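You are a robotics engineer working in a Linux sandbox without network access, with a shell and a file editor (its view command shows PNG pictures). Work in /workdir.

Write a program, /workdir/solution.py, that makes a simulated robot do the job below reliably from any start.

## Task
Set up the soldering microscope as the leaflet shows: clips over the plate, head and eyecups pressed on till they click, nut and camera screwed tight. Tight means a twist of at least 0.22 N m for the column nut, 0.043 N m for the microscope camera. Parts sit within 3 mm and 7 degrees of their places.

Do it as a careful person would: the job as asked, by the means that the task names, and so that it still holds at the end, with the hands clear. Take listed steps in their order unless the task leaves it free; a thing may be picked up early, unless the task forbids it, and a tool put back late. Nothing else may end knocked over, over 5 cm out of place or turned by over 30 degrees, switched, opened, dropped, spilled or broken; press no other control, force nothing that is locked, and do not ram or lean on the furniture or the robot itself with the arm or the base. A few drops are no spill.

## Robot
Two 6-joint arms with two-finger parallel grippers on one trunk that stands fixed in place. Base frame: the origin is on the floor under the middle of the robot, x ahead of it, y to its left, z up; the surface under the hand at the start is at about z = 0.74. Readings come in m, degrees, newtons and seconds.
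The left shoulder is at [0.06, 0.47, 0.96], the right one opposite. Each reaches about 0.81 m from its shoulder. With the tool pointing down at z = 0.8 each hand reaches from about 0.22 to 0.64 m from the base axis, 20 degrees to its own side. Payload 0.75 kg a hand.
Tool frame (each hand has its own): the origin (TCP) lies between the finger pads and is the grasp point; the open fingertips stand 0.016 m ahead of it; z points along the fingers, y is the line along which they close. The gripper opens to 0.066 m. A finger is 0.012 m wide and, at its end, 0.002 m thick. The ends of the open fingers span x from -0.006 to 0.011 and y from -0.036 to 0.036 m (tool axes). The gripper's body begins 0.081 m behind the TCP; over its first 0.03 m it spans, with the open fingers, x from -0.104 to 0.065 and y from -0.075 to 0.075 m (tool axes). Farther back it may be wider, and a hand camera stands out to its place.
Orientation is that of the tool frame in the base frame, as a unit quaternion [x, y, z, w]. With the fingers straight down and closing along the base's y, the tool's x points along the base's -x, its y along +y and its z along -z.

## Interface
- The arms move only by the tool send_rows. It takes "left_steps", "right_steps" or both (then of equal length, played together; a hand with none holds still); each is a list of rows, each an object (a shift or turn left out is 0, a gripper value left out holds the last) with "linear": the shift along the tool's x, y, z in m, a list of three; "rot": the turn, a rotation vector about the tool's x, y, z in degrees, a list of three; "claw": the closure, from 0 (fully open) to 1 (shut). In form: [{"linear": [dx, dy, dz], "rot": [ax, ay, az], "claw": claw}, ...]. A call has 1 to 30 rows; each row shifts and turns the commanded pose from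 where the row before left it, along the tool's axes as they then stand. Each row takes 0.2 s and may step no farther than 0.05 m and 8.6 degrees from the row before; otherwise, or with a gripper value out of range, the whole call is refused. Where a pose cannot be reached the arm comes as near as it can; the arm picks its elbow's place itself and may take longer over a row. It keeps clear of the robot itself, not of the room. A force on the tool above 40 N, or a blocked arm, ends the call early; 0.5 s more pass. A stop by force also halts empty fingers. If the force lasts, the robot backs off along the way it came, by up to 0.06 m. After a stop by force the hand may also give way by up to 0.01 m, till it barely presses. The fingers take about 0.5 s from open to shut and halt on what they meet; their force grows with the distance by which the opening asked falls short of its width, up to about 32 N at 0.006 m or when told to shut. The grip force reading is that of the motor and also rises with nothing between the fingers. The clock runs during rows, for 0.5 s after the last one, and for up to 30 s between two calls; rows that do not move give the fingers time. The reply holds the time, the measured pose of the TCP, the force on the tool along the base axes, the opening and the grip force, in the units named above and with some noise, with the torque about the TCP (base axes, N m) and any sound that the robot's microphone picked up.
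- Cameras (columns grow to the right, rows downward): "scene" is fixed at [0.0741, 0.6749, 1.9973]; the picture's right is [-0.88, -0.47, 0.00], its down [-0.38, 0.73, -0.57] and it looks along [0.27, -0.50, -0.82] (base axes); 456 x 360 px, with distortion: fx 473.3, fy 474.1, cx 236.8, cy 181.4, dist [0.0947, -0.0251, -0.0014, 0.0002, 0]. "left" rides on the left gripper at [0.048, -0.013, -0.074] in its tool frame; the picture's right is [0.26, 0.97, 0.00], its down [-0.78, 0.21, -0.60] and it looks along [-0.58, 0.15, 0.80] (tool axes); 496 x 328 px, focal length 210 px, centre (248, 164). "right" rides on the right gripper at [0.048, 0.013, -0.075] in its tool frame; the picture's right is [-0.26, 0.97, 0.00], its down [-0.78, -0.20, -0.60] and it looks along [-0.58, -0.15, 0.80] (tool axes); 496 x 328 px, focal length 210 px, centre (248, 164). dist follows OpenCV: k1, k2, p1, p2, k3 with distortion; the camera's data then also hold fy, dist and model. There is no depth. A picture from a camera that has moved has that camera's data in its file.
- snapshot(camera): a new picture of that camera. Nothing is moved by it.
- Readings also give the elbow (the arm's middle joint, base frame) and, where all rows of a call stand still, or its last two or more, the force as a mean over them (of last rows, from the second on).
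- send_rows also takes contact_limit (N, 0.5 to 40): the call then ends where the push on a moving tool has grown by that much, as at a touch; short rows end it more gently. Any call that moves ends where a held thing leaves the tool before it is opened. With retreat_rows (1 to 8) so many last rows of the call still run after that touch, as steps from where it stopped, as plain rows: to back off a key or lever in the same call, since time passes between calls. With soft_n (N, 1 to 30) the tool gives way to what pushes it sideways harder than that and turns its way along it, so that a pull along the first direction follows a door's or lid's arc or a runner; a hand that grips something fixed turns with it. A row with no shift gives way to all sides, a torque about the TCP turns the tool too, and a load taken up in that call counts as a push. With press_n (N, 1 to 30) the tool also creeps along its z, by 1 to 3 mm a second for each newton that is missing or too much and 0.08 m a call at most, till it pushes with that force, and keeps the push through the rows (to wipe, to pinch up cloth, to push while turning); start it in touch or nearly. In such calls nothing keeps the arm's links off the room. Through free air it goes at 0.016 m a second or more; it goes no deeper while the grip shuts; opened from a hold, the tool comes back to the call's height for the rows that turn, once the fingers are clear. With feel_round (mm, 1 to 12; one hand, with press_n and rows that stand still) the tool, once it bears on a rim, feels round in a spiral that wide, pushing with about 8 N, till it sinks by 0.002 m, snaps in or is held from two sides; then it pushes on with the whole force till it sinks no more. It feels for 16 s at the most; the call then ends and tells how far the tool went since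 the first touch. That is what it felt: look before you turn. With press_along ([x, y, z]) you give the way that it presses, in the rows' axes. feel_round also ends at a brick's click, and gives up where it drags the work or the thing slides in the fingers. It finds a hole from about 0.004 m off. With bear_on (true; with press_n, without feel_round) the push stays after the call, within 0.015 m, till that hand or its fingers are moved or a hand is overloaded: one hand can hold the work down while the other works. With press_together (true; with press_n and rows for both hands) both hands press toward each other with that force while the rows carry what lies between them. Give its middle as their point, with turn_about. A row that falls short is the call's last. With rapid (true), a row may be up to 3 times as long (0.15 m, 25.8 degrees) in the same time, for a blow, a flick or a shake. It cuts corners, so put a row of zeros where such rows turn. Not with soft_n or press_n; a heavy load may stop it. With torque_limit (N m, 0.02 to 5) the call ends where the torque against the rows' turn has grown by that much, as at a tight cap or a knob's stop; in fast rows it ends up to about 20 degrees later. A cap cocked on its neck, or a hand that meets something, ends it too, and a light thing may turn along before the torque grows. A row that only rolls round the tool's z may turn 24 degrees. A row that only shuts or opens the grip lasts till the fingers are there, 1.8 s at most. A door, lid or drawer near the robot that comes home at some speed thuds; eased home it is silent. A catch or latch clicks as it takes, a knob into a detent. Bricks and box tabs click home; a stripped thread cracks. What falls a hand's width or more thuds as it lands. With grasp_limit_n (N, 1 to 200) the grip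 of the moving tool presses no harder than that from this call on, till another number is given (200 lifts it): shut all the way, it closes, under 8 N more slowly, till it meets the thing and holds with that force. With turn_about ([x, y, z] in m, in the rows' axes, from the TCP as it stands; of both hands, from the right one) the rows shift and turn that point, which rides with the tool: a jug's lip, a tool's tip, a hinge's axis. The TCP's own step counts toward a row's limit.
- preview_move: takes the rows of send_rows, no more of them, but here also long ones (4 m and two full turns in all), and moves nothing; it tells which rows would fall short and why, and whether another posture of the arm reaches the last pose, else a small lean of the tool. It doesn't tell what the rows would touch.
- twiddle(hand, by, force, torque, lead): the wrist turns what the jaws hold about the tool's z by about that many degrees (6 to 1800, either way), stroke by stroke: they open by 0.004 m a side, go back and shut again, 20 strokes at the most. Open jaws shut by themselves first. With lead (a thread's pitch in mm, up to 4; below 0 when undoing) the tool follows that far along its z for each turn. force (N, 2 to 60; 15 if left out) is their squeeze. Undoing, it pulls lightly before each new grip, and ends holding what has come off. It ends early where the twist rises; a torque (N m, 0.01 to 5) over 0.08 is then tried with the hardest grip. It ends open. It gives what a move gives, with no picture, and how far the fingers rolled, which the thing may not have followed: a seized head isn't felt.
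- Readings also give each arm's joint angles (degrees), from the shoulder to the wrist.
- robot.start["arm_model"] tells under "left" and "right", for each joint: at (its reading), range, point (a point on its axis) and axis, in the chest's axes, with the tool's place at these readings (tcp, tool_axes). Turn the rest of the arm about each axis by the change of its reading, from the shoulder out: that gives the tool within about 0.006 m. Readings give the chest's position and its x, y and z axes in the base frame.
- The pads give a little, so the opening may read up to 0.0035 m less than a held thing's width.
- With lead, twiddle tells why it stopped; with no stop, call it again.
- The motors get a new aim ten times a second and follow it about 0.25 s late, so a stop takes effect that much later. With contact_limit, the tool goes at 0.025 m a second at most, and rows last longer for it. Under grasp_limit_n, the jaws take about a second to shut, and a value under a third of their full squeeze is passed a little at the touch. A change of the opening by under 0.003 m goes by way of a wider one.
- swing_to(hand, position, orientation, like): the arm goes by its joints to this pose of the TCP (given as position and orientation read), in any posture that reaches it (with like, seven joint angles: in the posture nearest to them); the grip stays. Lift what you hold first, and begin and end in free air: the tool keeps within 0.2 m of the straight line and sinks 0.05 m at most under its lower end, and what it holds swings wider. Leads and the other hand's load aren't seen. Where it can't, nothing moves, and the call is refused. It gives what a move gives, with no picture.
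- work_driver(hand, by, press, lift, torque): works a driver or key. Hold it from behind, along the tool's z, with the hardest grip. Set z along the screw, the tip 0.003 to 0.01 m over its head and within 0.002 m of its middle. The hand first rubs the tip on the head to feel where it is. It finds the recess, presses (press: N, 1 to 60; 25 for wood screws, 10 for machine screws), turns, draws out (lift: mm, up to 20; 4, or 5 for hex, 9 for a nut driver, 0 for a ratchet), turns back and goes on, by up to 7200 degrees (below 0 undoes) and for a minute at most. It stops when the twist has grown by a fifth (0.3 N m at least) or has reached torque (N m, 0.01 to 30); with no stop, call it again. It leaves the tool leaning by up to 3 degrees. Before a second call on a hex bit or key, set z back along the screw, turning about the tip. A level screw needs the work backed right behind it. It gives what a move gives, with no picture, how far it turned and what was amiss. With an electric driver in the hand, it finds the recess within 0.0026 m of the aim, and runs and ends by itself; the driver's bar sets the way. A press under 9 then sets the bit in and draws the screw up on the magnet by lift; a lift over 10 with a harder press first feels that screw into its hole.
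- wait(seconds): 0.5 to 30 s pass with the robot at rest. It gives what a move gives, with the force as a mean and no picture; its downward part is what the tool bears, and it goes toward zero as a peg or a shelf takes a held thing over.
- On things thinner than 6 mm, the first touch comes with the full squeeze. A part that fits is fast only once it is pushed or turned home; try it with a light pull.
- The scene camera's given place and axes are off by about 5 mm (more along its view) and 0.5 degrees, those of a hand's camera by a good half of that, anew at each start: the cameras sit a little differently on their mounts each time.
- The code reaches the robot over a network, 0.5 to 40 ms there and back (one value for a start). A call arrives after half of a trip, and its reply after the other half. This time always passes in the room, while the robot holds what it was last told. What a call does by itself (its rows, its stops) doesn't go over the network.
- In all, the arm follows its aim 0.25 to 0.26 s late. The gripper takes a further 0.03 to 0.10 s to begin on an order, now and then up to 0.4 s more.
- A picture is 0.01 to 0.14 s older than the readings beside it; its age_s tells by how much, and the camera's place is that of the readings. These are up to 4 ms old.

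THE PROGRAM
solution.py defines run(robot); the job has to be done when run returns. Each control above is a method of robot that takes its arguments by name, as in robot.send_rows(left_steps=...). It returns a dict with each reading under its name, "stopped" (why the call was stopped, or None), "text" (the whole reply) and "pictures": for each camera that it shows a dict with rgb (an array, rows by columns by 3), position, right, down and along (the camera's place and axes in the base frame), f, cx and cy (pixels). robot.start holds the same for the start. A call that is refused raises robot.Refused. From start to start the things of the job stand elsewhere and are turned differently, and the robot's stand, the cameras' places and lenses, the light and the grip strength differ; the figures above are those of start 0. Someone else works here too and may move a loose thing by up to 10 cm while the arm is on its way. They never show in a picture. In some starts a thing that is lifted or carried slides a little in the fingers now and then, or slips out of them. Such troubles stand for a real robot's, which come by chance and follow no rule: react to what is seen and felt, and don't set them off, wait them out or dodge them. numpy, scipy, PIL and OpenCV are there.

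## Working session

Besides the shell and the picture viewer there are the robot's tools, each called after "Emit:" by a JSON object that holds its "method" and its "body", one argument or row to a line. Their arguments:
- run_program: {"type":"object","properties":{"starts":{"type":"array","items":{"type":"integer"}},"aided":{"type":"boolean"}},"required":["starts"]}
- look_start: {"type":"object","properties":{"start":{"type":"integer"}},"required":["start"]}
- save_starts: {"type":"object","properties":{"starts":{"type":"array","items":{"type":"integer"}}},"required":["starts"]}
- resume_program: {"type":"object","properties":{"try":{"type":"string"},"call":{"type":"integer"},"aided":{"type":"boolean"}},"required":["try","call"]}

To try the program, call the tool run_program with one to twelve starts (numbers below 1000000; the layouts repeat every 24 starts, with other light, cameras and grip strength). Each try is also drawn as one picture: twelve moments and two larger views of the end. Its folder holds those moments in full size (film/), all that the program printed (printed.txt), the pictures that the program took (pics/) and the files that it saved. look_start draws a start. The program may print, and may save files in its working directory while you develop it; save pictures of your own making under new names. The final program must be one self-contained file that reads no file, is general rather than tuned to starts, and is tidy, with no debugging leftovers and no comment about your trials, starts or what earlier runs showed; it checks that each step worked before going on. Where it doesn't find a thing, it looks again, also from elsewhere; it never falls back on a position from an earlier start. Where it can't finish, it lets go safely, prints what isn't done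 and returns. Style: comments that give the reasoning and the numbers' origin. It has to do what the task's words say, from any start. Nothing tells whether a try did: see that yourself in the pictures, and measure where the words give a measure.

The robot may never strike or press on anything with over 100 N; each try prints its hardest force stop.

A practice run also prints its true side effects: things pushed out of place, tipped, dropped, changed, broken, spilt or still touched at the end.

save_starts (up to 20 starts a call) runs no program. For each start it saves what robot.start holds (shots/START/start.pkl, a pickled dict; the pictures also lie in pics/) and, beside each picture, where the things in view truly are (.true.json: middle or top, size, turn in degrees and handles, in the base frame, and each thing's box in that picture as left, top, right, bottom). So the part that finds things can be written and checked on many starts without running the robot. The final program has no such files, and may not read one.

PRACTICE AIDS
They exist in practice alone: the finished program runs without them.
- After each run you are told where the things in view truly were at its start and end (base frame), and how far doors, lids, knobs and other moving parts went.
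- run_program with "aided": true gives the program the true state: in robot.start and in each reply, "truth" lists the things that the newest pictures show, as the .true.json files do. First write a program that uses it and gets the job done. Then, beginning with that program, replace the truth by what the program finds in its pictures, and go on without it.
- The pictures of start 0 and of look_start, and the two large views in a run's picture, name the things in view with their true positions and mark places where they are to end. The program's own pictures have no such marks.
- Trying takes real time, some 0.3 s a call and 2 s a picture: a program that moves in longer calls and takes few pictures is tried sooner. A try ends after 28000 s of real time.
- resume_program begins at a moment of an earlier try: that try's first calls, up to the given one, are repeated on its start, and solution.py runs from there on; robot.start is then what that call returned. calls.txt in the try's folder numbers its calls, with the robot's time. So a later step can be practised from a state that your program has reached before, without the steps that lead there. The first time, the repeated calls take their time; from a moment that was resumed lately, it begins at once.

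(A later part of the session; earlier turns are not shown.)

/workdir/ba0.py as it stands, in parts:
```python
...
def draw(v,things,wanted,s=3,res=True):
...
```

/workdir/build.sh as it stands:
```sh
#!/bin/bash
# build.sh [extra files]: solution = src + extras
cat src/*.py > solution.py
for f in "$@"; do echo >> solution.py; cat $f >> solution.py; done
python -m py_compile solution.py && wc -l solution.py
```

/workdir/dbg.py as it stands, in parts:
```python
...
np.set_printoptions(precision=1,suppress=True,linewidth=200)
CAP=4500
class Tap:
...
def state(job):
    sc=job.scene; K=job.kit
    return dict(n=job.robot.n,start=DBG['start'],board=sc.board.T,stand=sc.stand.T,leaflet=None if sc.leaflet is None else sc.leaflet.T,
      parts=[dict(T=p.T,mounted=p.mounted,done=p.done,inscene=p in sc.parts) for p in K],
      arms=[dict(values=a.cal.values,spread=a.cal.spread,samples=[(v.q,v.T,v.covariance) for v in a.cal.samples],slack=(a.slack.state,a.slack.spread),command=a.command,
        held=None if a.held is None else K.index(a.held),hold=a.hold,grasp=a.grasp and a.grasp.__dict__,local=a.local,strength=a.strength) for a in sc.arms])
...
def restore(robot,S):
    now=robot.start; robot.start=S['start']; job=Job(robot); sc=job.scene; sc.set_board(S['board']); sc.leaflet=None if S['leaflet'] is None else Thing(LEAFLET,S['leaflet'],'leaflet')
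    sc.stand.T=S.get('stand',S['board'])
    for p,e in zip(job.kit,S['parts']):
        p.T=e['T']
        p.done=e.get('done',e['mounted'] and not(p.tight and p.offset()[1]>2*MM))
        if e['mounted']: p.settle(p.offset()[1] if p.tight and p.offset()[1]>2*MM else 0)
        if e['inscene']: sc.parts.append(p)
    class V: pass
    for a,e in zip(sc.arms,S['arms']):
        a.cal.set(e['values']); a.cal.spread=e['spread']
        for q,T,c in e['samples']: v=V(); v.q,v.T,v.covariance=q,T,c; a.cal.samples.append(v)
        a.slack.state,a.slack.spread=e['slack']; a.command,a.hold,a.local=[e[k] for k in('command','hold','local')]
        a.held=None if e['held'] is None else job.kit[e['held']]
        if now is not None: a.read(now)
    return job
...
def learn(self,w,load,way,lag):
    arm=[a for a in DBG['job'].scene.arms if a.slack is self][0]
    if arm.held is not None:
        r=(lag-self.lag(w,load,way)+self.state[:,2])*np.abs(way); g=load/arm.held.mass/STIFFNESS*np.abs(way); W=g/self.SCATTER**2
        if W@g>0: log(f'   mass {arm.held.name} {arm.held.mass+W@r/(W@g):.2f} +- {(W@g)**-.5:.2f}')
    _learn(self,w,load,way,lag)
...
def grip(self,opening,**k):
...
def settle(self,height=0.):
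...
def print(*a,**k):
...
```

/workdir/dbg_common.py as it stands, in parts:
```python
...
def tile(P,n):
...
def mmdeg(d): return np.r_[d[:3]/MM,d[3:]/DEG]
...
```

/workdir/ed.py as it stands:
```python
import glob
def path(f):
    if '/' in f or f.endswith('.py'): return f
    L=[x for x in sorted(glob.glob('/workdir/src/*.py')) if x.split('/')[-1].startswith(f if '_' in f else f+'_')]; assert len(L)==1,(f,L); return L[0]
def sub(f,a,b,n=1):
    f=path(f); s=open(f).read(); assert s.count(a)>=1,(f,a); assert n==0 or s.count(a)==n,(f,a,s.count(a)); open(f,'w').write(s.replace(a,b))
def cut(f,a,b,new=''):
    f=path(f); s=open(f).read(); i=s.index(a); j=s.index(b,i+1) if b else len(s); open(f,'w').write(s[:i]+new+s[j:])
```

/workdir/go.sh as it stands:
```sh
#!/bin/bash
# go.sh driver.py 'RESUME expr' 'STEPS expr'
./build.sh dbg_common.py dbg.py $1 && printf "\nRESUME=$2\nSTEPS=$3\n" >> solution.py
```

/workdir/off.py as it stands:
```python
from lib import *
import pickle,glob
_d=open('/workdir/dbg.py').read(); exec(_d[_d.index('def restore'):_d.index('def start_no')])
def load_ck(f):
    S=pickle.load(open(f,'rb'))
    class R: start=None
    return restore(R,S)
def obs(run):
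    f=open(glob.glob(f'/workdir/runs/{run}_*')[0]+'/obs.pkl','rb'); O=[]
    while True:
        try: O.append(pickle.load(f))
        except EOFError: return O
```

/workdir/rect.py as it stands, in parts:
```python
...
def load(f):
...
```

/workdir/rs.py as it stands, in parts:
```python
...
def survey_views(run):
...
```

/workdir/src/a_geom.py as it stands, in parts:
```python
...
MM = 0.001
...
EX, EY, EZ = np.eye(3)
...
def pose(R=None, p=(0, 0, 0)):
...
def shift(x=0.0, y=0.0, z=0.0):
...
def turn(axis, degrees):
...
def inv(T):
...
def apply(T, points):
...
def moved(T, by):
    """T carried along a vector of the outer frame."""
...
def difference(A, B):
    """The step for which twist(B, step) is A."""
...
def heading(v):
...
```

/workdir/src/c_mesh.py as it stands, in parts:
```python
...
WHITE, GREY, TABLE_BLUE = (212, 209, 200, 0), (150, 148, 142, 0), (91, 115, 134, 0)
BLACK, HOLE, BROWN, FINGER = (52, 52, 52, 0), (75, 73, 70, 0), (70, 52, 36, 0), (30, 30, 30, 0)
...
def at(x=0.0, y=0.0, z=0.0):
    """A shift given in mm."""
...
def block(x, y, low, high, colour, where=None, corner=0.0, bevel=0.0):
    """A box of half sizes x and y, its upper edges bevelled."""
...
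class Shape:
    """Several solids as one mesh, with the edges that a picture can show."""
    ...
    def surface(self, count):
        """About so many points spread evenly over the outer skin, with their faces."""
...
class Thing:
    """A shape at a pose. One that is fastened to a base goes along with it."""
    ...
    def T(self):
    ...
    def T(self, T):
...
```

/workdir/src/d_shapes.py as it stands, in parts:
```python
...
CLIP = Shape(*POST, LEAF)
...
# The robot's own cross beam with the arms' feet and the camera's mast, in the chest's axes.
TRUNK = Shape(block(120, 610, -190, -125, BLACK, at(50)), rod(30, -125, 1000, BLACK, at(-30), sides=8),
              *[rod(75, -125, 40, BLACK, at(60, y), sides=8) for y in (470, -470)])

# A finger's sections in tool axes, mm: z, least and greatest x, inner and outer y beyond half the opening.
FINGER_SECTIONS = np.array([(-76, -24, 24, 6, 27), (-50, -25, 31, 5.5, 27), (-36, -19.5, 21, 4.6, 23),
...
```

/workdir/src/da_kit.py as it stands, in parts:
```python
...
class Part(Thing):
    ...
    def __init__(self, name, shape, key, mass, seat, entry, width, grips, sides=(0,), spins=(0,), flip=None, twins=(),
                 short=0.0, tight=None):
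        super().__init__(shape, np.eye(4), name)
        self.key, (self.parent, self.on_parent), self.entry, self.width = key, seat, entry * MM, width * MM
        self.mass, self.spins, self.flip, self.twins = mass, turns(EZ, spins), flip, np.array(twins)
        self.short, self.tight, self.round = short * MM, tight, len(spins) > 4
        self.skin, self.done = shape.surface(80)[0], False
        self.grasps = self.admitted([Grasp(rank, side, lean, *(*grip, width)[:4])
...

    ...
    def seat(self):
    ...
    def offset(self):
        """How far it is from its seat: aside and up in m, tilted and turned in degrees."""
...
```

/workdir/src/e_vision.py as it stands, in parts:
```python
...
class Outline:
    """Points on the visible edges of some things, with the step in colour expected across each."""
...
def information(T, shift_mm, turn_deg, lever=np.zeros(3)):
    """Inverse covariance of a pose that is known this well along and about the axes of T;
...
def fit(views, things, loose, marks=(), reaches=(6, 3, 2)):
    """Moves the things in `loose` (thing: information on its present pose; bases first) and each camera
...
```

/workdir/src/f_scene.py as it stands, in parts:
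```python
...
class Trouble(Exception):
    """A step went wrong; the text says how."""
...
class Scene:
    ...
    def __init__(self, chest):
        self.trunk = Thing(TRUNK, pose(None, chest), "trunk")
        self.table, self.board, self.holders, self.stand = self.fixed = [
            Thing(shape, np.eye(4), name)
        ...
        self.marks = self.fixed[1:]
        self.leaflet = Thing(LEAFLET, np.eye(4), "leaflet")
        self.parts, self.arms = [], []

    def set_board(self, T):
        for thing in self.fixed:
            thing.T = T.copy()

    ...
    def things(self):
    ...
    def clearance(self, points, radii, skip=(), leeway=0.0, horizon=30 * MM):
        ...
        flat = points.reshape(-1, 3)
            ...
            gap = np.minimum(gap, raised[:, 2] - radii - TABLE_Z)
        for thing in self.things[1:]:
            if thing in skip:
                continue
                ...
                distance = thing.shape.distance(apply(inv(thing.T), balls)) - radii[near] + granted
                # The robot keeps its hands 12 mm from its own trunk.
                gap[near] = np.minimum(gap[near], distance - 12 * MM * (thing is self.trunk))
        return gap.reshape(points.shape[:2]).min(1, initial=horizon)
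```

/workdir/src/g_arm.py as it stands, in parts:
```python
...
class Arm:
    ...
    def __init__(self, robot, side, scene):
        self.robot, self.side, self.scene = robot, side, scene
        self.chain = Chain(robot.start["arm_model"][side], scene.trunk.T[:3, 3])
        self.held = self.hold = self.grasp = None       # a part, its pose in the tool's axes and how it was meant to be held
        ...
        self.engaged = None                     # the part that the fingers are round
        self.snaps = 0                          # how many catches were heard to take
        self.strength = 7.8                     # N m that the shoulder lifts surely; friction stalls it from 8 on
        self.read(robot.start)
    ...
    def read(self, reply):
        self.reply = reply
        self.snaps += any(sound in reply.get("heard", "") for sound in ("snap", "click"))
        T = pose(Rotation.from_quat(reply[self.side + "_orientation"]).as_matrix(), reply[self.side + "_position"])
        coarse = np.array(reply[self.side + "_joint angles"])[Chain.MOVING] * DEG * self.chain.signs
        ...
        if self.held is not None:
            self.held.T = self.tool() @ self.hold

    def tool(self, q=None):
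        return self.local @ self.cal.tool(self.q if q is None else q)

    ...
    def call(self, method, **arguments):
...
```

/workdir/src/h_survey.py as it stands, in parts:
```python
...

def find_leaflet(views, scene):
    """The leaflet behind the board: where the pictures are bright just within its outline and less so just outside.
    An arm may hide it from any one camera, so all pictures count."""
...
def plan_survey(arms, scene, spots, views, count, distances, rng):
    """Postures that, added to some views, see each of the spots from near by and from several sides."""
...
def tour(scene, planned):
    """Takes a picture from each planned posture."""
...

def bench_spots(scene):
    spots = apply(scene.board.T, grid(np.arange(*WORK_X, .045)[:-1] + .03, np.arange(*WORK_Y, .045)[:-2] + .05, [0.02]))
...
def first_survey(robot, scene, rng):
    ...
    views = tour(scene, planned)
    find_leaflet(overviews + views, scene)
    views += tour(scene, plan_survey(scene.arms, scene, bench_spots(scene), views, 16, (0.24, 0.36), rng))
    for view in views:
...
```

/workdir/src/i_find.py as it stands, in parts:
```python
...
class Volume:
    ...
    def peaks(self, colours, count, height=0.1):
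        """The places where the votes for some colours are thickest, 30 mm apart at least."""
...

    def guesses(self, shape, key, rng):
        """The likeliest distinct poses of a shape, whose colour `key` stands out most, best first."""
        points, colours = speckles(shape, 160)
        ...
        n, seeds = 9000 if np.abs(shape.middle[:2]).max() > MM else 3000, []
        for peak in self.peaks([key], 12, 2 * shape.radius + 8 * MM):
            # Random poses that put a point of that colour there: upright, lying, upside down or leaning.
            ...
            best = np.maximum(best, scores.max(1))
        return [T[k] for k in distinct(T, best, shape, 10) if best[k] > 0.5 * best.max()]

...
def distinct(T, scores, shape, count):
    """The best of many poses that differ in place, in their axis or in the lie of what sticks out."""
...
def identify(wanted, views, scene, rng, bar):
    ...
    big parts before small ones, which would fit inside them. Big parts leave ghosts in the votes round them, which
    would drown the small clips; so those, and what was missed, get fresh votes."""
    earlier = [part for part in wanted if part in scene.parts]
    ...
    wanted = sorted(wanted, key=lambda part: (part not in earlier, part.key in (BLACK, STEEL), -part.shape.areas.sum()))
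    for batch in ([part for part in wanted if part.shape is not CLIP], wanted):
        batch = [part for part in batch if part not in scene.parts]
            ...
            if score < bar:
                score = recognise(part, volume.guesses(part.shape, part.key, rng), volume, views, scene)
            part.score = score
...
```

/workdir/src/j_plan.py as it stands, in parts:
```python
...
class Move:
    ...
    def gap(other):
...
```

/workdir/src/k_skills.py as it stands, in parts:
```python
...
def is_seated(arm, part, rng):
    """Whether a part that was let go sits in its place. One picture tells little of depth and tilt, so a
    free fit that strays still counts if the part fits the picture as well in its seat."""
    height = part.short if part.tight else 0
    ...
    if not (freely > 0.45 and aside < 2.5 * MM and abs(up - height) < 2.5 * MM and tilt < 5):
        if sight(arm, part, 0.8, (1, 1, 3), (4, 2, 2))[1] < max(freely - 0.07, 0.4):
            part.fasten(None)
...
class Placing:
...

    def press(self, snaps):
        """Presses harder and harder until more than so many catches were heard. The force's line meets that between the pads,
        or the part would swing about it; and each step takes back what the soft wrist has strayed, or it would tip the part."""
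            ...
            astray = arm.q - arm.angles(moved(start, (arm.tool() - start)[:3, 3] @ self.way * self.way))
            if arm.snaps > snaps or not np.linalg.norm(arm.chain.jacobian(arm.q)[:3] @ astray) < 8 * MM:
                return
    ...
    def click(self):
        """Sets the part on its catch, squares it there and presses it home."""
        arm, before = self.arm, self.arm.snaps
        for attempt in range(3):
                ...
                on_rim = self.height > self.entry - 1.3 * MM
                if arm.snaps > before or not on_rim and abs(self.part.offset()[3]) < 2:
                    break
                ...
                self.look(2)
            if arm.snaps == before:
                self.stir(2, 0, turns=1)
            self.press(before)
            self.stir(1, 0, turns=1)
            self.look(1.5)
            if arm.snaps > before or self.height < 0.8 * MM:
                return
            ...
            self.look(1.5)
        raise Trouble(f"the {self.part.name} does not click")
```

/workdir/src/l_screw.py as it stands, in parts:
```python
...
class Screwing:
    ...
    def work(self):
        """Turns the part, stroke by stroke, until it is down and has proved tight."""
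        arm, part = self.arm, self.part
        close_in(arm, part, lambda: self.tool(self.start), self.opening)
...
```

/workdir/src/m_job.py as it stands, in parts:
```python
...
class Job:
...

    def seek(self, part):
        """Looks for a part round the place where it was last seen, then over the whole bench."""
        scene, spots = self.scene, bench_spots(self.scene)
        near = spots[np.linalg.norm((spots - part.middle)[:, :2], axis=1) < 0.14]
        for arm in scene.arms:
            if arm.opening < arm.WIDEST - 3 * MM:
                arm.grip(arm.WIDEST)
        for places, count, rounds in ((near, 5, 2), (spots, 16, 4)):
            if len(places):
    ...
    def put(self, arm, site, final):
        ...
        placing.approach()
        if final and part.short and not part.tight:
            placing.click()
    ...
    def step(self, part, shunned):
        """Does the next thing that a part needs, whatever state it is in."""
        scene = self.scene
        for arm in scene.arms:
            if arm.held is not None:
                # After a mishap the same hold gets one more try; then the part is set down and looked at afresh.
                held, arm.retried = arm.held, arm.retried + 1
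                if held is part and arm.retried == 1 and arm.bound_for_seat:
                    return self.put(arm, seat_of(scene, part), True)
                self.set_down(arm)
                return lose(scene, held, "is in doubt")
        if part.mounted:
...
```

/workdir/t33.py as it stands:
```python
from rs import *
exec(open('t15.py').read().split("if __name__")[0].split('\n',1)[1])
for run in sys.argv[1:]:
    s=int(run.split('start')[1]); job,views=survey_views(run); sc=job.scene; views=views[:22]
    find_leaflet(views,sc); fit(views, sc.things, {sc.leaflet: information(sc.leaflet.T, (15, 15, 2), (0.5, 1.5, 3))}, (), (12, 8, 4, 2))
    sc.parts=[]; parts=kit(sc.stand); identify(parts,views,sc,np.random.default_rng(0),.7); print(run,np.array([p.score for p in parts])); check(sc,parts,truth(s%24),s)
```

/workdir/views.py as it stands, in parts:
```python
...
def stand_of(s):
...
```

```bash
cd /workdir; cat rs.py; cat t15.py | head -30; python t42.py 050_start1 22; python - <<'E'
import pickle,glob,numpy as np
np.set_printoptions(precision=1,suppress=True)
for d in sorted(glob.glob('runs/04[4-9]_*')+glob.glob('runs/050_*')):
    L=sorted(glob.glob(d+'/ck_*.pkl'),key=lambda f:int(f.split('_')[-1][:-4]))
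    if not L: continue
    import sys; sys.path.insert(0,'.')
    try: S=pickle.load(open(L[0],'rb'))
    except Exception as e: print(d,e); continue
    print(d,S['board'][:3,3]*1000,np.degrees(np.arctan2(S['board'][1,0],S['board'][0,0])).round(1),[ (a['values'][:3]*1000, np.degrees(a['values'][3:6])) for a in S['arms']])
E
```

```text
# rebuild the survey views of a whole try
from off import *
def survey_views(run):
    ck=sorted(glob.glob(f'runs/{run}/ck_*.pkl'),key=lambda s:int(s.split('_')[-1][:-4]))[0]; n=int(ck.split('_')[-1][:-4])
    job=load_ck(ck); sc=job.scene; views=[]
    for f in sorted(glob.glob(f'runs/{run}/pics/*_left.json')+glob.glob(f'runs/{run}/pics/*_right.json'),key=lambda f:int(os.path.basename(f).split('_')[0])):
        k=int(os.path.basename(f).split('_')[0])
        if not 0<k<=n: continue
        p=json.load(open(f)); p['rgb']=cv2.imread(f[:-4]+'png')[...,::-1]; v=View(p); a=sc.arms['right' in f]
        Q=a.chain.solve_all(v.T@inv(a.cal.given)); v.arm=a; v.q=Q[0]; v.n=k
        if np.isnan(v.q).any(): continue
        v.near=[Thing(finger_shape(.066),inv(a.cal.mount),'fingers')]; a.expect(v); v.info=None; views.append(v)
    return job,views
def true_place(job,s,c): return apply(job.scene.board.T,np.array(c)-stand_of(s)-[0,.001,0])
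exec(open('lib.py').read()); exec(open('loadsv.py').read())
from tr import truth
def check(sc,parts,TR,s):
    for p in parts:
        c=apply(inv(sc.board.T),p.middle)+stand_of(s)+[0,.001,0]; T=[x for x in TR if x['name']==p.name]
        e=min(T,key=lambda x:np.linalg.norm(x['centre']-c)) if T else None
        err=np.linalg.norm(e['centre']-c)/MM if e else -1; tilt=angle_between(p.T[:3,2],EZ)
        if p not in sc.parts or err>3 or (e and min(abs(tilt-e['tilt']),abs(180-tilt-e['tilt']) if p.flip is not None else 99)>6): print('  ',p.name,p in sc.parts,round(p.score,2),'err',round(err,1),'tilt',round(tilt),e and e['tilt'])
if __name__=='__main__':
  for s in map(int,sys.argv[1:]):
    sc,arms,views,sv,D=load_survey(f'sv/{s}.pkl'); rng=np.random.default_rng(0); t=time.time()
    fit(views, sc.things, {sc.leaflet: information(sc.leaflet.T, (15, 15, 2), (0.5, 1.5, 3))}, (), (12, 8, 4, 2))
    parts=kit(sc.stand); identify(parts,views,sc,rng,.7); print('start',s,round(time.time()-t),np.array([p.score for p in parts])); check(sc,parts,truth(s%24),s)
    pickle.dump([(p.name,p.T) for p in parts],open(f'sv/{s}_parts.pkl','wb'))
7.1206517
3.368918
runs/044_start21 [380.   3. 748.] 0.0 [(array([-12.6,   2.3,   0.4]), array([-0. , -0.1,  0. ])), (array([-24.2,   1.7,  -0.9]), array([-0.3,  0.5, -0. ]))]
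runs/045_start21 [380.   3. 748.] 0.0 [(array([-12.6,   2.3,   0.4]), array([-0. , -0.1,  0. ])), (array([-24.2,   1.7,  -0.9]), array([-0.3,  0.5, -0. ]))]
runs/047_start16 [ 389. -201.  748.] 0.0 [(array([-8.4, -3.8, -0.4]), array([ 0.2, -0. , -0.1])), (array([ 2.4, -4.8, -0.2]), array([ 0.2,  0.6, -0.1]))]
runs/047_start2 [392. -12. 748.] 0.0 [(array([ -2.5, -11.6,  -0.3]), array([-0.1,  0.3,  0.1])), (array([  1.5, -14.3,   0.1]), array([-0. , -0.9, -0.1]))]
runs/047_start7 [431.  48. 748.] 0.0 [(array([-15.1,  -6.5,  -0.9]), array([ 0.2,  0.6, -0.2])), (array([-8.4, -2.6, -0.5]), array([-0.1,  0. ,  0. ]))]
runs/047_start8 [338. 144. 748.] -0.6 [(array([ 1.5, -4.9, -0.1]), array([ 0.1, -0.2, -0.2])), (array([-16.3,  -4.9,  -0.9]), array([-0.1,  0.4, -0.1]))]
runs/049_start15 [368.  99. 748.] -0.6 [(array([-16.7,   3.1,   0.8]), array([-0.1, -0.1, -0. ])), (array([-27. ,   1.4,  -0.4]), array([-0.1,  0.5, -0.1]))]
runs/049_start20 [ 380. -189.  748.] 0.6 [(array([-21. ,   5.7,   0.2]), array([0.2, 0.2, 0. ])), (array([-8.7,  8.5,  0.9]), array([-0.2,  0.2,  0.2]))]
runs/049_start21 [380.   3. 748.] 0.0 [(array([-12.8,   2.3,   0.6]), array([ 0., -0.,  0.])), (array([-24.7,   1.7,  -1.5]), array([-0.3,  0.6, -0. ]))]
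runs/049_start8 [338. 144. 748.] -0.6 [(array([ 1.7, -5.1,  0.4]), array([ 0.1, -0.2, -0.2])), (array([-16.1,  -5. ,  -0.8]), array([-0.1,  0.4, -0.1]))]
runs/050_start1 [356.  42. 748.] 0.0 [(array([20. , -7.6,  0.6]), array([ 0. , -0.2,  0. ])), (array([ 13.3, -10.1,   0.1]), array([ 0.1, -0.1, -0. ]))]
runs/050_start10 [ 389. -204.  748.] 0.0 [(array([-11. ,  -7.6,   0.5]), array([ 0.3, -0.2, -0.2])), (array([-11.1,  -7. ,   0.1]), array([ 0.2, -0.1, -0.1]))]
runs/050_start15 [368.  99. 748.] -0.6 [(array([-16.4,   3.2,   0.4]), array([-0.1, -0.2, -0. ])), (array([-27.1,   1.5,  -0.7]), array([-0.1,  0.6, -0.1]))]
runs/050_start17 [401.   9. 748.] 0.6 [(array([-3.2,  3.3, -0.8]), array([0.1, 0.2, 0. ])), (array([ 7.5,  2.9, -0.5]), array([-0. , -0.4,  0. ]))]
```

View /workdir/v/a.jpg

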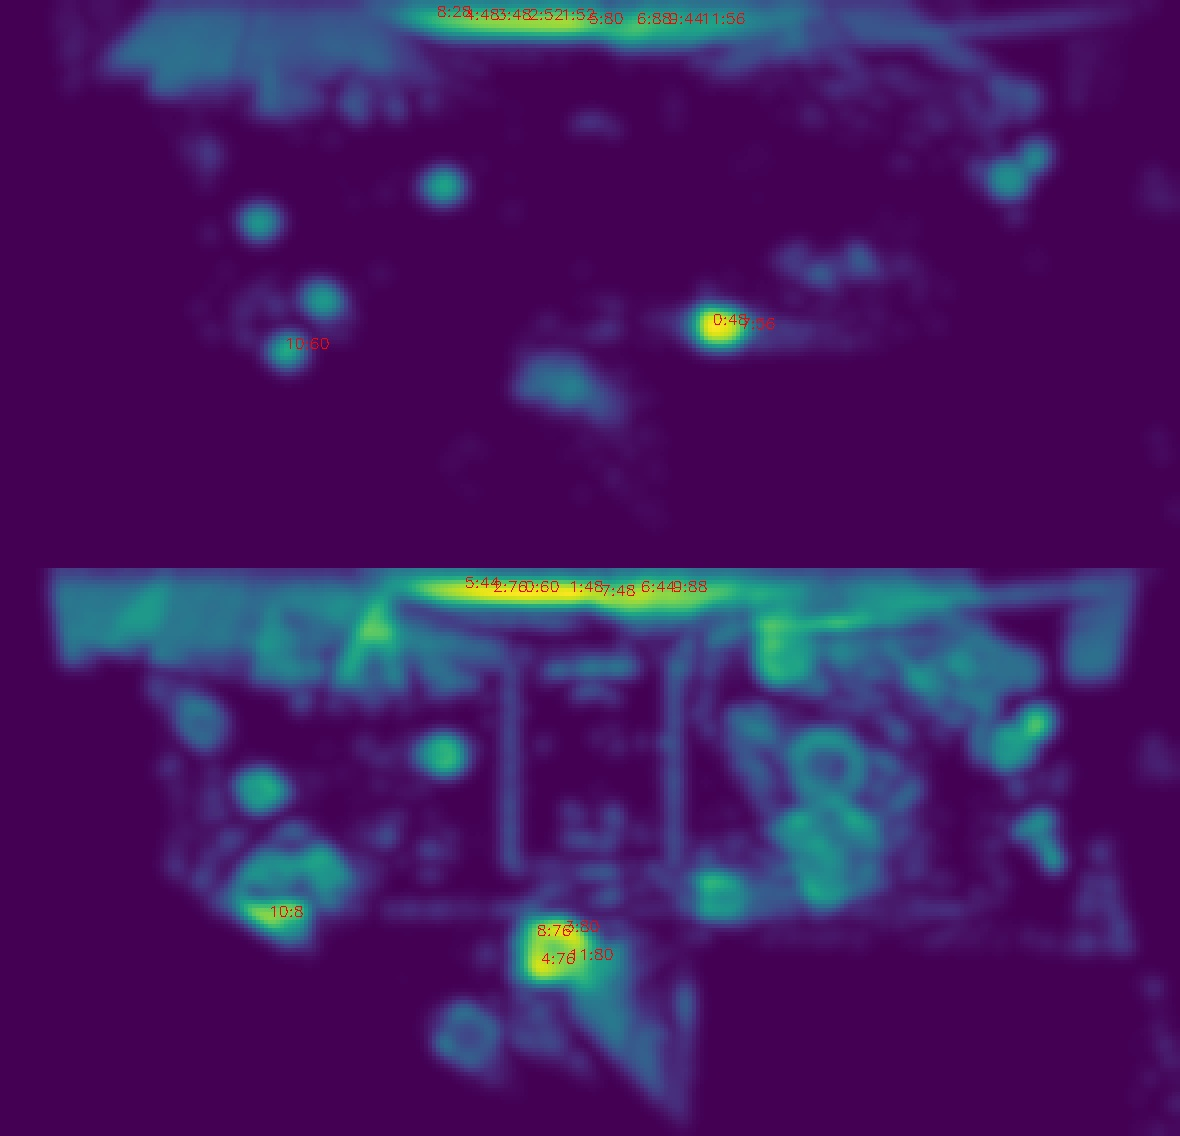

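```bash
cd /workdir; cat > t49.py <<'E'
from rs import *
P=[]
for run in sys.argv[1:]:
    s=int(run.split('start')[1]); job,views=survey_views(run); sc=job.scene; views=views[:22]; sc.parts=[]
    chest=sc.trunk.T.copy(); true=sc.board.T[:3,3]-stand_of(s)
    sc.trunk.T=moved(chest,np.mean([a.cal.values[:3] for a in sc.arms],0))
    a=sc.trunk.T[:3,3]-chest[:3,3]
    f=fit(views,sc.things,{sc.trunk:information(sc.trunk.T,(8,.1,3),(.01,.01,.5))},(),(12,8,4,2))
    print(run,'true',true/MM,'arms',a/MM,'fit',mmdeg(difference(sc.trunk.T,chest)),f[sc.trunk])
    n=[len(Outline(v,sc.things,[sc.trunk]).uv) for v in views]
    for k in np.argsort(n)[::-1][:3]: P.append(draw(views[k],sc.things,[sc.trunk],1))
cv2.imwrite('v/a.jpg',tile(P,3))
E
python t49.py 050_start1 049_start8 050_start15 050_start17
```

```text
050_start1 true [14. -8.  0.] arms [16.64 -8.85  0.34] fit [21.14 -8.85 -0.18 -0.01  0.    0.2 ] (np.float64(0.42313278320048475), 2959)
049_start8 true [-4. -6.  0.] arms [-7.21 -5.06 -0.19] fit [ 0.95 -5.06  1.9   0.   -0.   -0.6 ] (np.float64(0.31090991731498324), 2324)
050_start15 true [-24.  -1.   0.] arms [-21.79   2.34  -0.13] fit [-18.41   2.34   0.56  -0.     0.    -0.63] (np.float64(0.6538383288994914), 1698)
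050_start17 true [9. 9. 0.] arms [ 2.15  3.14 -0.66] fit [15.44  3.14  0.1  -0.03  0.    0.87] (np.float64(0.5675081233498689), 2120)
```

View /workdir/v/a.jpg

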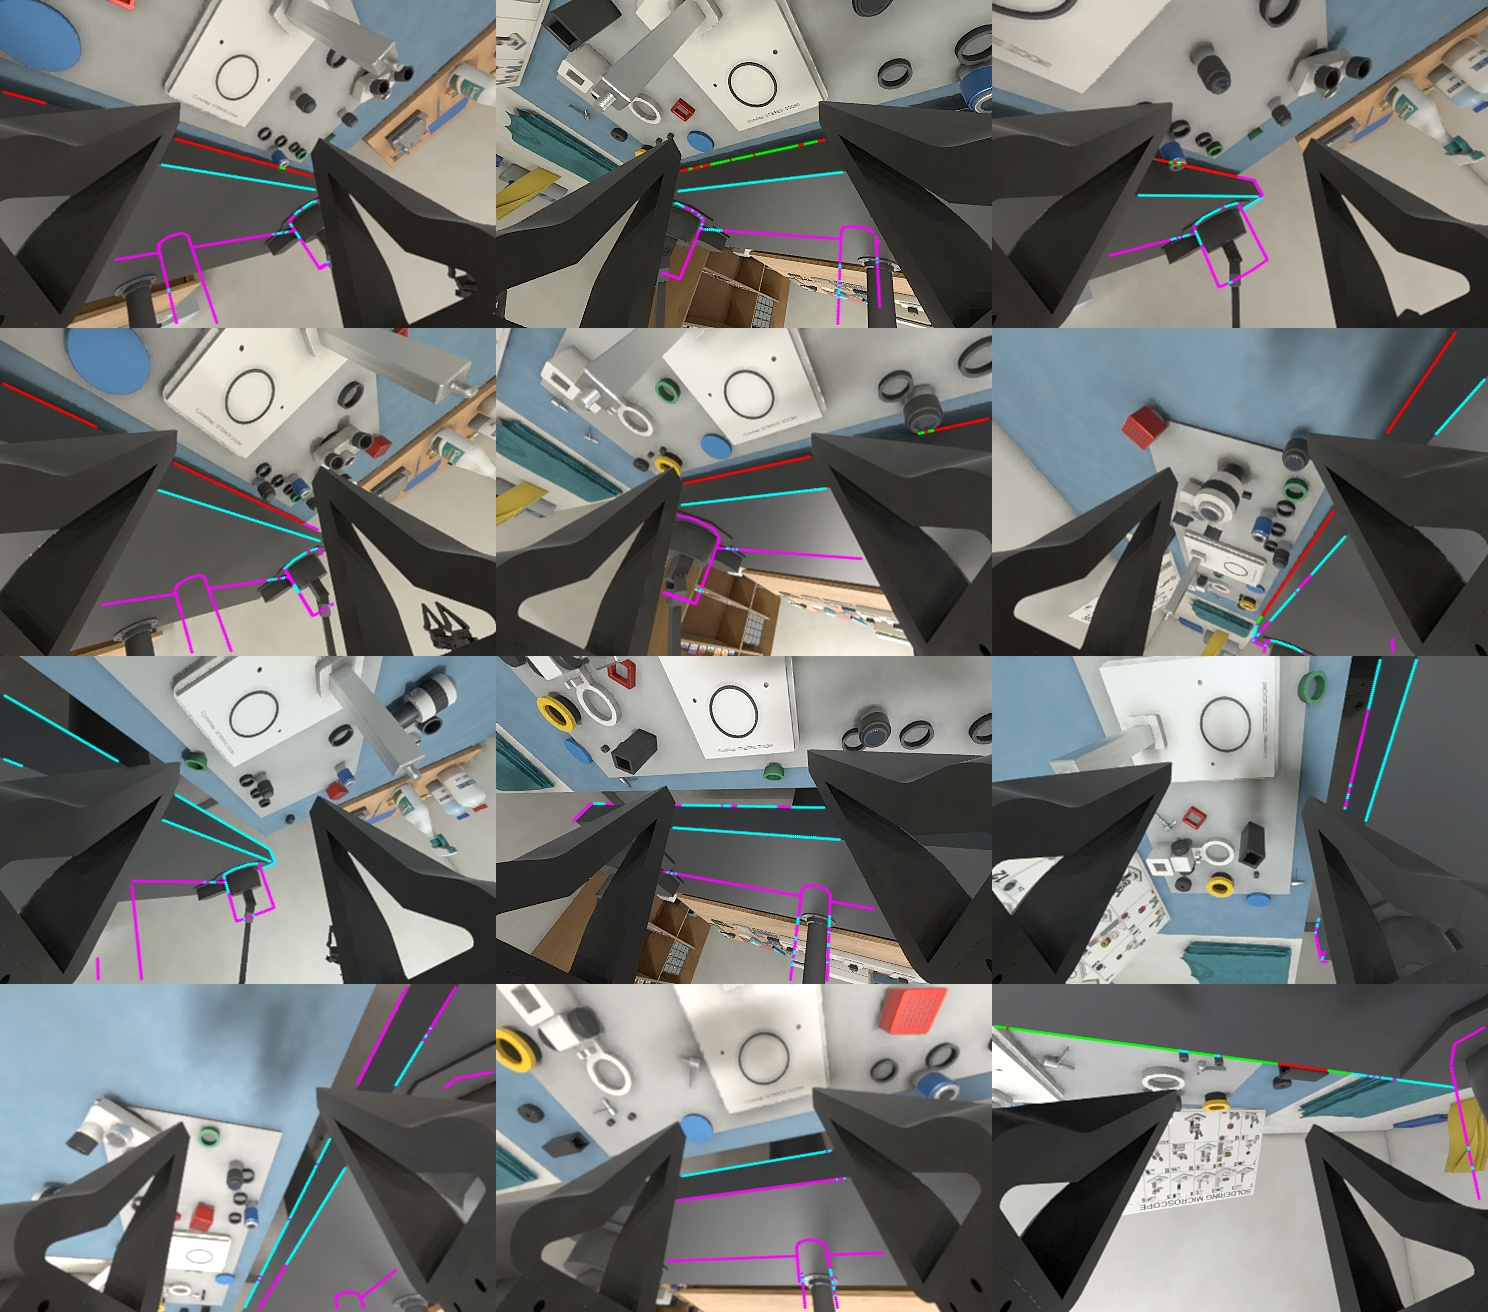

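```bash
cd /workdir; cat > t50.py <<'E'
from rs import *
for run in sys.argv[1:]:
    s=int(run.split('start')[1]); job,views=survey_views(run); sc=job.scene; views=views[:22]; sc.parts=[]
    chest=sc.trunk.T.copy(); true=sc.board.T[:3,3]-stand_of(s)
    for low in (-195,-200,-205,-210,-220):
        sc.trunk.shape=Shape(block(132, 610, low, -125, BLACK, at(44)))
        sc.trunk.T=moved(chest,np.mean([a.cal.values[:3] for a in sc.arms],0))
        f=fit(views,sc.things,{sc.trunk:information(sc.trunk.T,(8,.1,1),(.01,.01,.5))},(),(12,8,4,2))
        print(run,low,'fit-true',mmdeg(difference(sc.trunk.T,chest))-np.r_[true/MM,0,0,heading(sc.board.T[:3,0])],f[sc.trunk])
E
python t50.py 050_start1 049_start8 050_start15 050_start17 047_start7; grep -h "heard" runs/04[7-9]*/log.txt runs/050*/log.txt | sed 's/^\[[0-9]*\]//' | sort | uniq -c | sort -rn | head -20
```

```text
050_start1 -195 fit-true [ 1.85 -0.85 -0.54 -0.02 -0.    0.18] (np.float64(0.41676723875011673), 2402)
050_start1 -200 fit-true [ 1.95 -0.85 -0.58 -0.01 -0.    0.19] (np.float64(0.4271676315281321), 2411)
050_start1 -205 fit-true [ 2.   -0.85 -0.59 -0.02 -0.    0.17] (np.float64(0.4649671989662346), 2435)
050_start1 -210 fit-true [ 2.11 -0.85 -0.73  0.   -0.    0.26] (np.float64(0.5077749923334419), 2451)
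050_start1 -220 fit-true [-0.27 -0.85  0.5  -0.02  0.    0.17] (np.float64(0.5937788819699394), 2467)
049_start8 -195 fit-true [-1.04  0.93  1.58 -0.   -0.    0.02] (np.float64(0.29495463634541214), 1964)
049_start8 -200 fit-true [-0.2   0.94 -0.03  0.   -0.    0.14] (np.float64(0.2802636906926432), 1997)
049_start8 -205 fit-true [ 0.94  0.93 -3.82 -0.    0.    0.24] (np.float64(0.27219469488563286), 2049)
049_start8 -210 fit-true [-1.11  0.93  1.37 -0.01 -0.    0.02] (np.float64(0.3853917065827096), 2035)
049_start8 -220 fit-true [-1.85  0.95  4.03  0.   -0.    0.03] (np.float64(0.40724962188498015), 2033)
050_start15 -195 fit-true [0.1  3.34 1.6  0.   0.   0.2 ] (np.float64(0.4025724444438572), 1428)
050_start15 -200 fit-true [-0.19  3.34  0.48  0.    0.    0.04] (np.float64(0.36818684399033014), 1451)
050_start15 -205 fit-true [ 4.05  3.31  3.89  0.   -0.    1.28] (np.float64(0.2510946780666457), 1434)
050_start15 -210 fit-true [ 2.06  3.34  1.92  0.   -0.    0.6 ] (np.float64(0.30588496669592524), 1448)
050_start15 -220 fit-true [-0.29  3.34  0.23  0.    0.    0.  ] (np.float64(0.37710255836081524), 1535)
050_start17 -195 fit-true [ 0.19 -5.86  0.27 -0.02  0.    0.32] (np.float64(0.480059532131105), 1883)
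050_start17 -200 fit-true [ 0.35 -5.86  0.17 -0.01 -0.    0.34] (np.float64(0.4195421163326585), 1889)
050_start17 -205 fit-true [ 0.55 -5.86  0.03 -0.02 -0.    0.31] (np.float64(0.4209885675284825), 1902)
050_start17 -210 fit-true [-4.32 -5.86  2.82 -0.01 -0.    0.28] (np.float64(0.3586547128493695), 1870)
050_start17 -220 fit-true [ 0.55 -5.86  0.02 -0.02 -0.    0.3 ] (np.float64(0.4183502152241785), 1939)
047_start7 -195 fit-true [ 1.19 -2.55  2.17  0.   -0.    0.69] (np.float64(0.3271318931610937), 1362)
047_start7 -200 fit-true [ 1.45 -2.55  1.9  -0.   -0.    0.7 ] (np.float64(0.30844851481507407), 1373)
047_start7 -205 fit-true [ 2.47 -2.55  1.12 -0.   -0.    0.71] (np.float64(0.3496600221401515), 1407)
047_start7 -210 fit-true [ 2.39 -2.55  1.16 -0.   -0.    0.71] (np.float64(0.33437551493482603), 1421)
047_start7 -220 fit-true [ 2.49 -2.55  1.16 -0.   -0.    0.68] (np.float64(0.3274019654380647), 1459)
     21  REPLY send_rows None {'heard': 'snap'}
```

```bash
cd /workdir; cp -r src old/src_0620 2>/dev/null; cat > e.py <<'E'
from ed import *
sub('d_sh','TRUNK = Shape(block(120, 610, -190, -125, BLACK, at(50)),','TRUNK = Shape(block(132, 610, -220, -125, BLACK, at(44)),')
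sub('d_sh','''# A finger's sections''','''# What to keep out of on the benches at both sides, where others work: cloth on the left, a jig and bottles on the right.
BESIDE = [Shape(block(400, 300, -8, 42, GREY, at(205, 920))),
          Shape(block(300, 300, -8, 95, GREY, at(300, -920)), block(180, 300, -8, 295, GREY, at(420, -920)))]

# A finger's sections''')
sub('f_sc','''        self.trunk = Thing(TRUNK, pose(None, chest), "trunk")
''','''        self.chest, self.trunk = chest, Thing(TRUNK, pose(None, chest), "trunk")
''')
sub('f_sc','''        self.parts, self.arms = [], []

    def set_board(self, T):
        for thing in self.fixed:
''','''        self.beside = [Thing(shape, np.eye(4)) for shape in BESIDE]
        self.parts, self.arms = [], []

    def set_board(self, T):
        for thing in self.fixed + self.beside:
''')
sub('f_sc','for thing in self.things[1:]:','for thing in self.things[1:] + self.beside:')
sub('f_sc','''                # The robot keeps its hands 12 mm from its own trunk.
                gap[near] = np.minimum(gap[near], distance - 12 * MM * (thing is self.trunk))''','''                # The robot itself keeps its hands some 8 mm from its trunk.
                gap[near] = np.minimum(gap[near], distance - 8 * MM * (thing is self.trunk))''')
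sub('g_arm','scene.trunk.T[:3, 3])','scene.chest)')
sub('h_sur','''def bench_spots(scene):''','''def find_trunk(views, scene):
    """The scene's axes are those in which the scene camera has placed the board, some 20 mm off the base's.
    The arms' feet and then the beam's edges tell where the trunk stands in them."""
    scene.trunk.T = pose(None, scene.chest + np.mean([arm.cal.values[:3] for arm in scene.arms], 0))
    fit(views, scene.things, {scene.trunk: information(scene.trunk.T, (8, 0.1, 1), (0.01, 0.01, 0.5))}, (), (12, 8, 4, 2))


def bench_spots(scene):''')
sub('h_sur','''    find_leaflet(overviews + views, scene)
''','''    find_trunk(views, scene)
    find_leaflet(overviews + views, scene)
''')
sub('h_sur','''    find_leaflet(views, scene)
    fit(''','''    find_trunk(views, scene)
    find_leaflet(views, scene)
    fit(''')
# wider search for what was missed
sub('i_f','''    def guesses(self, shape, key, rng):
        """The likeliest distinct poses of a shape, whose colour `key` stands out most, best first."""''','''    def guesses(self, shape, key, count, rng):
        """So many distinct poses of a shape, whose colour `key` stands out most; the likeliest first."""''')
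sub('i_f','self.peaks([key], 12, 2','self.peaks([key], count + 2, 2')
sub('i_f','distinct(T, best, shape, 10) if best[k] > 0.5 * best.max()]','distinct(T, best, shape, count) if best[k] > 5 / count * best.max()]')
sub('i_f','''    for batch in ([part for part in wanted if part.shape is not CLIP], wanted):''','''    for batch, count in (([part for part in wanted if part.shape is not CLIP], 10), (wanted, 18)):''')
sub('i_f','volume.guesses(part.shape, part.key, rng)','volume.guesses(part.shape, part.key, count, rng)')
sub('i_f','so those, and what was missed, get fresh votes."""','so those, and what was missed, get fresh votes and more guesses."""')
sub('dbg.py','CAP=4500','CAP=3700')
sub('dbg.py',"board=sc.board.T,stand=sc.stand.T,leaflet","trunk=sc.trunk.T,board=sc.board.T,stand=sc.stand.T,leaflet")
sub('dbg.py',"    sc.stand.T=S.get('stand',S['board'])\n","    sc.stand.T=S.get('stand',S['board']); sc.trunk.T=S.get('trunk',moved(sc.trunk.T,np.mean([a['values'][:3] for a in S['arms']],0)))\n")
sub('t33.py',"    find_leaflet(views,sc);","    find_trunk(views,sc); find_leaflet(views,sc);")
E
python e.py; cat lib.py off.py | head -40; ./build.sh; time python t33.py 050_start1
```

```text
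import glob,pickle,sys,json,os
for f in sorted(glob.glob('/workdir/src/*.py')): exec(compile(open(f).read(),f,'exec'))
np.set_printoptions(precision=2,suppress=True,linewidth=200)
exec(open('/workdir/dbg_common.py').read())
from lib import *
import pickle,glob
_d=open('/workdir/dbg.py').read(); exec(_d[_d.index('def restore'):_d.index('def start_no')])
def load_ck(f):
    S=pickle.load(open(f,'rb'))
    class R: start=None
    return restore(R,S)
def obs(run):
    f=open(glob.glob(f'/workdir/runs/{run}_*')[0]+'/obs.pkl','rb'); O=[]
    while True:
        try: O.append(pickle.load(f))
        except EOFError: return O
2584 solution.py
050_start1 [1.09 0.85 0.71 1.07 0.96 0.95 0.88 0.97 1.04 0.87 1.01 0.91 0.87 0.79 0.84 1.03]
   stage clip True 0.71 err 3.3 tilt 90 90
real	1m26.117s
user	1m43.868s
sys	0m1.071s
```

```bash
cd /workdir; cat > e.py <<'E'
from ed import *
# the click flag
sub('da_kit','self.skin, self.done = shape.surface(80)[0], False','self.skin, self.clicked, self.done = shape.surface(80)[0], False, False')
sub('g_arm','''        self.snaps = 0                          # how many catches were heard to take
''','')
sub('g_arm','''        self.snaps += any(sound in reply.get("heard", "") for sound in ("snap", "click"))
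''','')
sub('g_arm','''            self.held.T = self.tool() @ self.hold

    def tool''','''            self.held.T = self.tool() @ self.hold
            self.held.clicked |= self.held.clicks and any(sound in reply.get("heard", "") for sound in ("snap", "click"))

    def tool''')
sub('da_kit','''        self.short, self.tight, self.round = short * MM, tight, len(spins) > 4
''','''        self.short, self.tight, self.clicks, self.round = short * MM, tight, bool(short and not tight), len(spins) > 4
''')
sub('k_sk','''    def press(self, snaps):
        """Presses harder and harder until more than so many catches were heard. The force's''','''    def press(self):
        """Presses harder and harder until the catch is heard. The force's''')
sub('k_sk','if arm.snaps > snaps or not','if self.part.clicked or not')
sub('k_sk','arm, before = self.arm, self.arm.snaps','arm, part = self.arm, self.part')
sub('k_sk','if arm.snaps > before or not on_rim and abs(self.part.offset()[3]) < 2:','if part.clicked or not on_rim and abs(part.offset()[3]) < 2:')
sub('k_sk','if arm.snaps == before:','if not part.clicked:')
sub('k_sk','self.press(before)','self.press()')
sub('k_sk','if arm.snaps > before or self.height < 0.8 * MM:','if part.clicked or self.height < 0.8 * MM:')
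sub('k_sk','raise Trouble(f"the {self.part.name} does not click")','raise Trouble(f"the {part.name} does not click")')
sub('k_sk','''    free fit that strays still counts if the part fits the picture as well in its seat."""''','''    free fit that strays still counts if the part fits the picture about as well in its seat, or has clicked."""''')
sub('k_sk','''[1] < max(freely - 0.07, 0.4):''','''[1] < max(freely - 0.2, 0.4) and not part.clicked:''')
sub('m_job','if final and part.short and not part.tight:','if final and part.clicks:')
sub('m_job','''        scene = self.scene
        for arm in scene.arms:
            if arm.held is not None:
                # After''','''        scene = self.scene
        if part.clicked:
            scene.parts = [other for other in scene.parts if other is not part] + [part]
            part.settle()
            part.done = True
            return
        for arm in scene.arms:
            if arm.held is not None:
                # After''')
sub('m_job','''            if arm.held is not None:
                arm.call(self.robot.wait''','''            if arm.held is not None and not arm.held.clicked:
                arm.call(self.robot.wait''')
sub('m_job','''    def seek(self, part):
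        """Looks for a part round the place where it was last seen, then over the whole bench."""
        scene, spots = self.scene, bench_spots(self.scene)
        near = spots[np.linalg.norm((spots - part.middle)[:, :2], axis=1) < 0.14]
        for arm in scene.arms:
            if arm.opening < arm.WIDEST - 3 * MM:
                arm.grip(arm.WIDEST)
''','''    def found_in_seat(self, part):
        """A part that was lost at its seat may have stayed in it, or on its rim."""
        scene, last, results = self.scene, part.T, []
        turned = turn(EZ, heading((inv(part.seat) @ last)[:, 0]))
        tried = [last] + [part.seat @ shift(z=height) @ turned for height in (0, part.short or 6 * MM, min(part.entry, 25 * MM))]
        scene.parts.append(part)
        views = tour(scene, plan_survey(scene.arms, scene, apply(tried[1], part.skin[::16]), [], 3, (0.16, 0.24), self.rng))
        for part.T in tried:
            doubt = information(part.T, 2, (5, 5, 10), part.T[:3, :3] @ part.shape.middle)
            results.append((fit(views, scene.things, {part: doubt}, (), (7, 4, 2, 2))[part][0], part.T))
        share, part.T = max(results, key=lambda result: result[0])
        if share < 0.45:
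            scene.parts.remove(part)
            part.T = last
        return part in scene.parts

    def seek(self, part):
        """Looks for a part round the place where it was last seen, then over the whole bench."""
        scene, spots = self.scene, bench_spots(self.scene)
        near = spots[np.linalg.norm((spots - part.middle)[:, :2], axis=1) < 0.14]
        for arm in scene.arms:
            if arm.opening < arm.WIDEST - 3 * MM:
                arm.grip(arm.WIDEST)
        aside, up, _, _ = part.offset()
        if aside < 25 * MM and -10 * MM < up < part.entry + 40 * MM and self.found_in_seat(part):
            return
''')
E
python e.py; ./build.sh; grep -n "snaps" src/* dbg.py
```

```text
2607 solution.py
src/g_arm.py:149:        view = View(self.robot.snapshot(camera=self.side)["pictures"][self.side])
src/h_survey.py:158:    overviews.append(View(robot.snapshot(camera="scene")["pictures"]["scene"]))
```

```bash
cd /workdir; ./go.sh x3.py None 'range(16)'
```

```text
2773 solution.py
```

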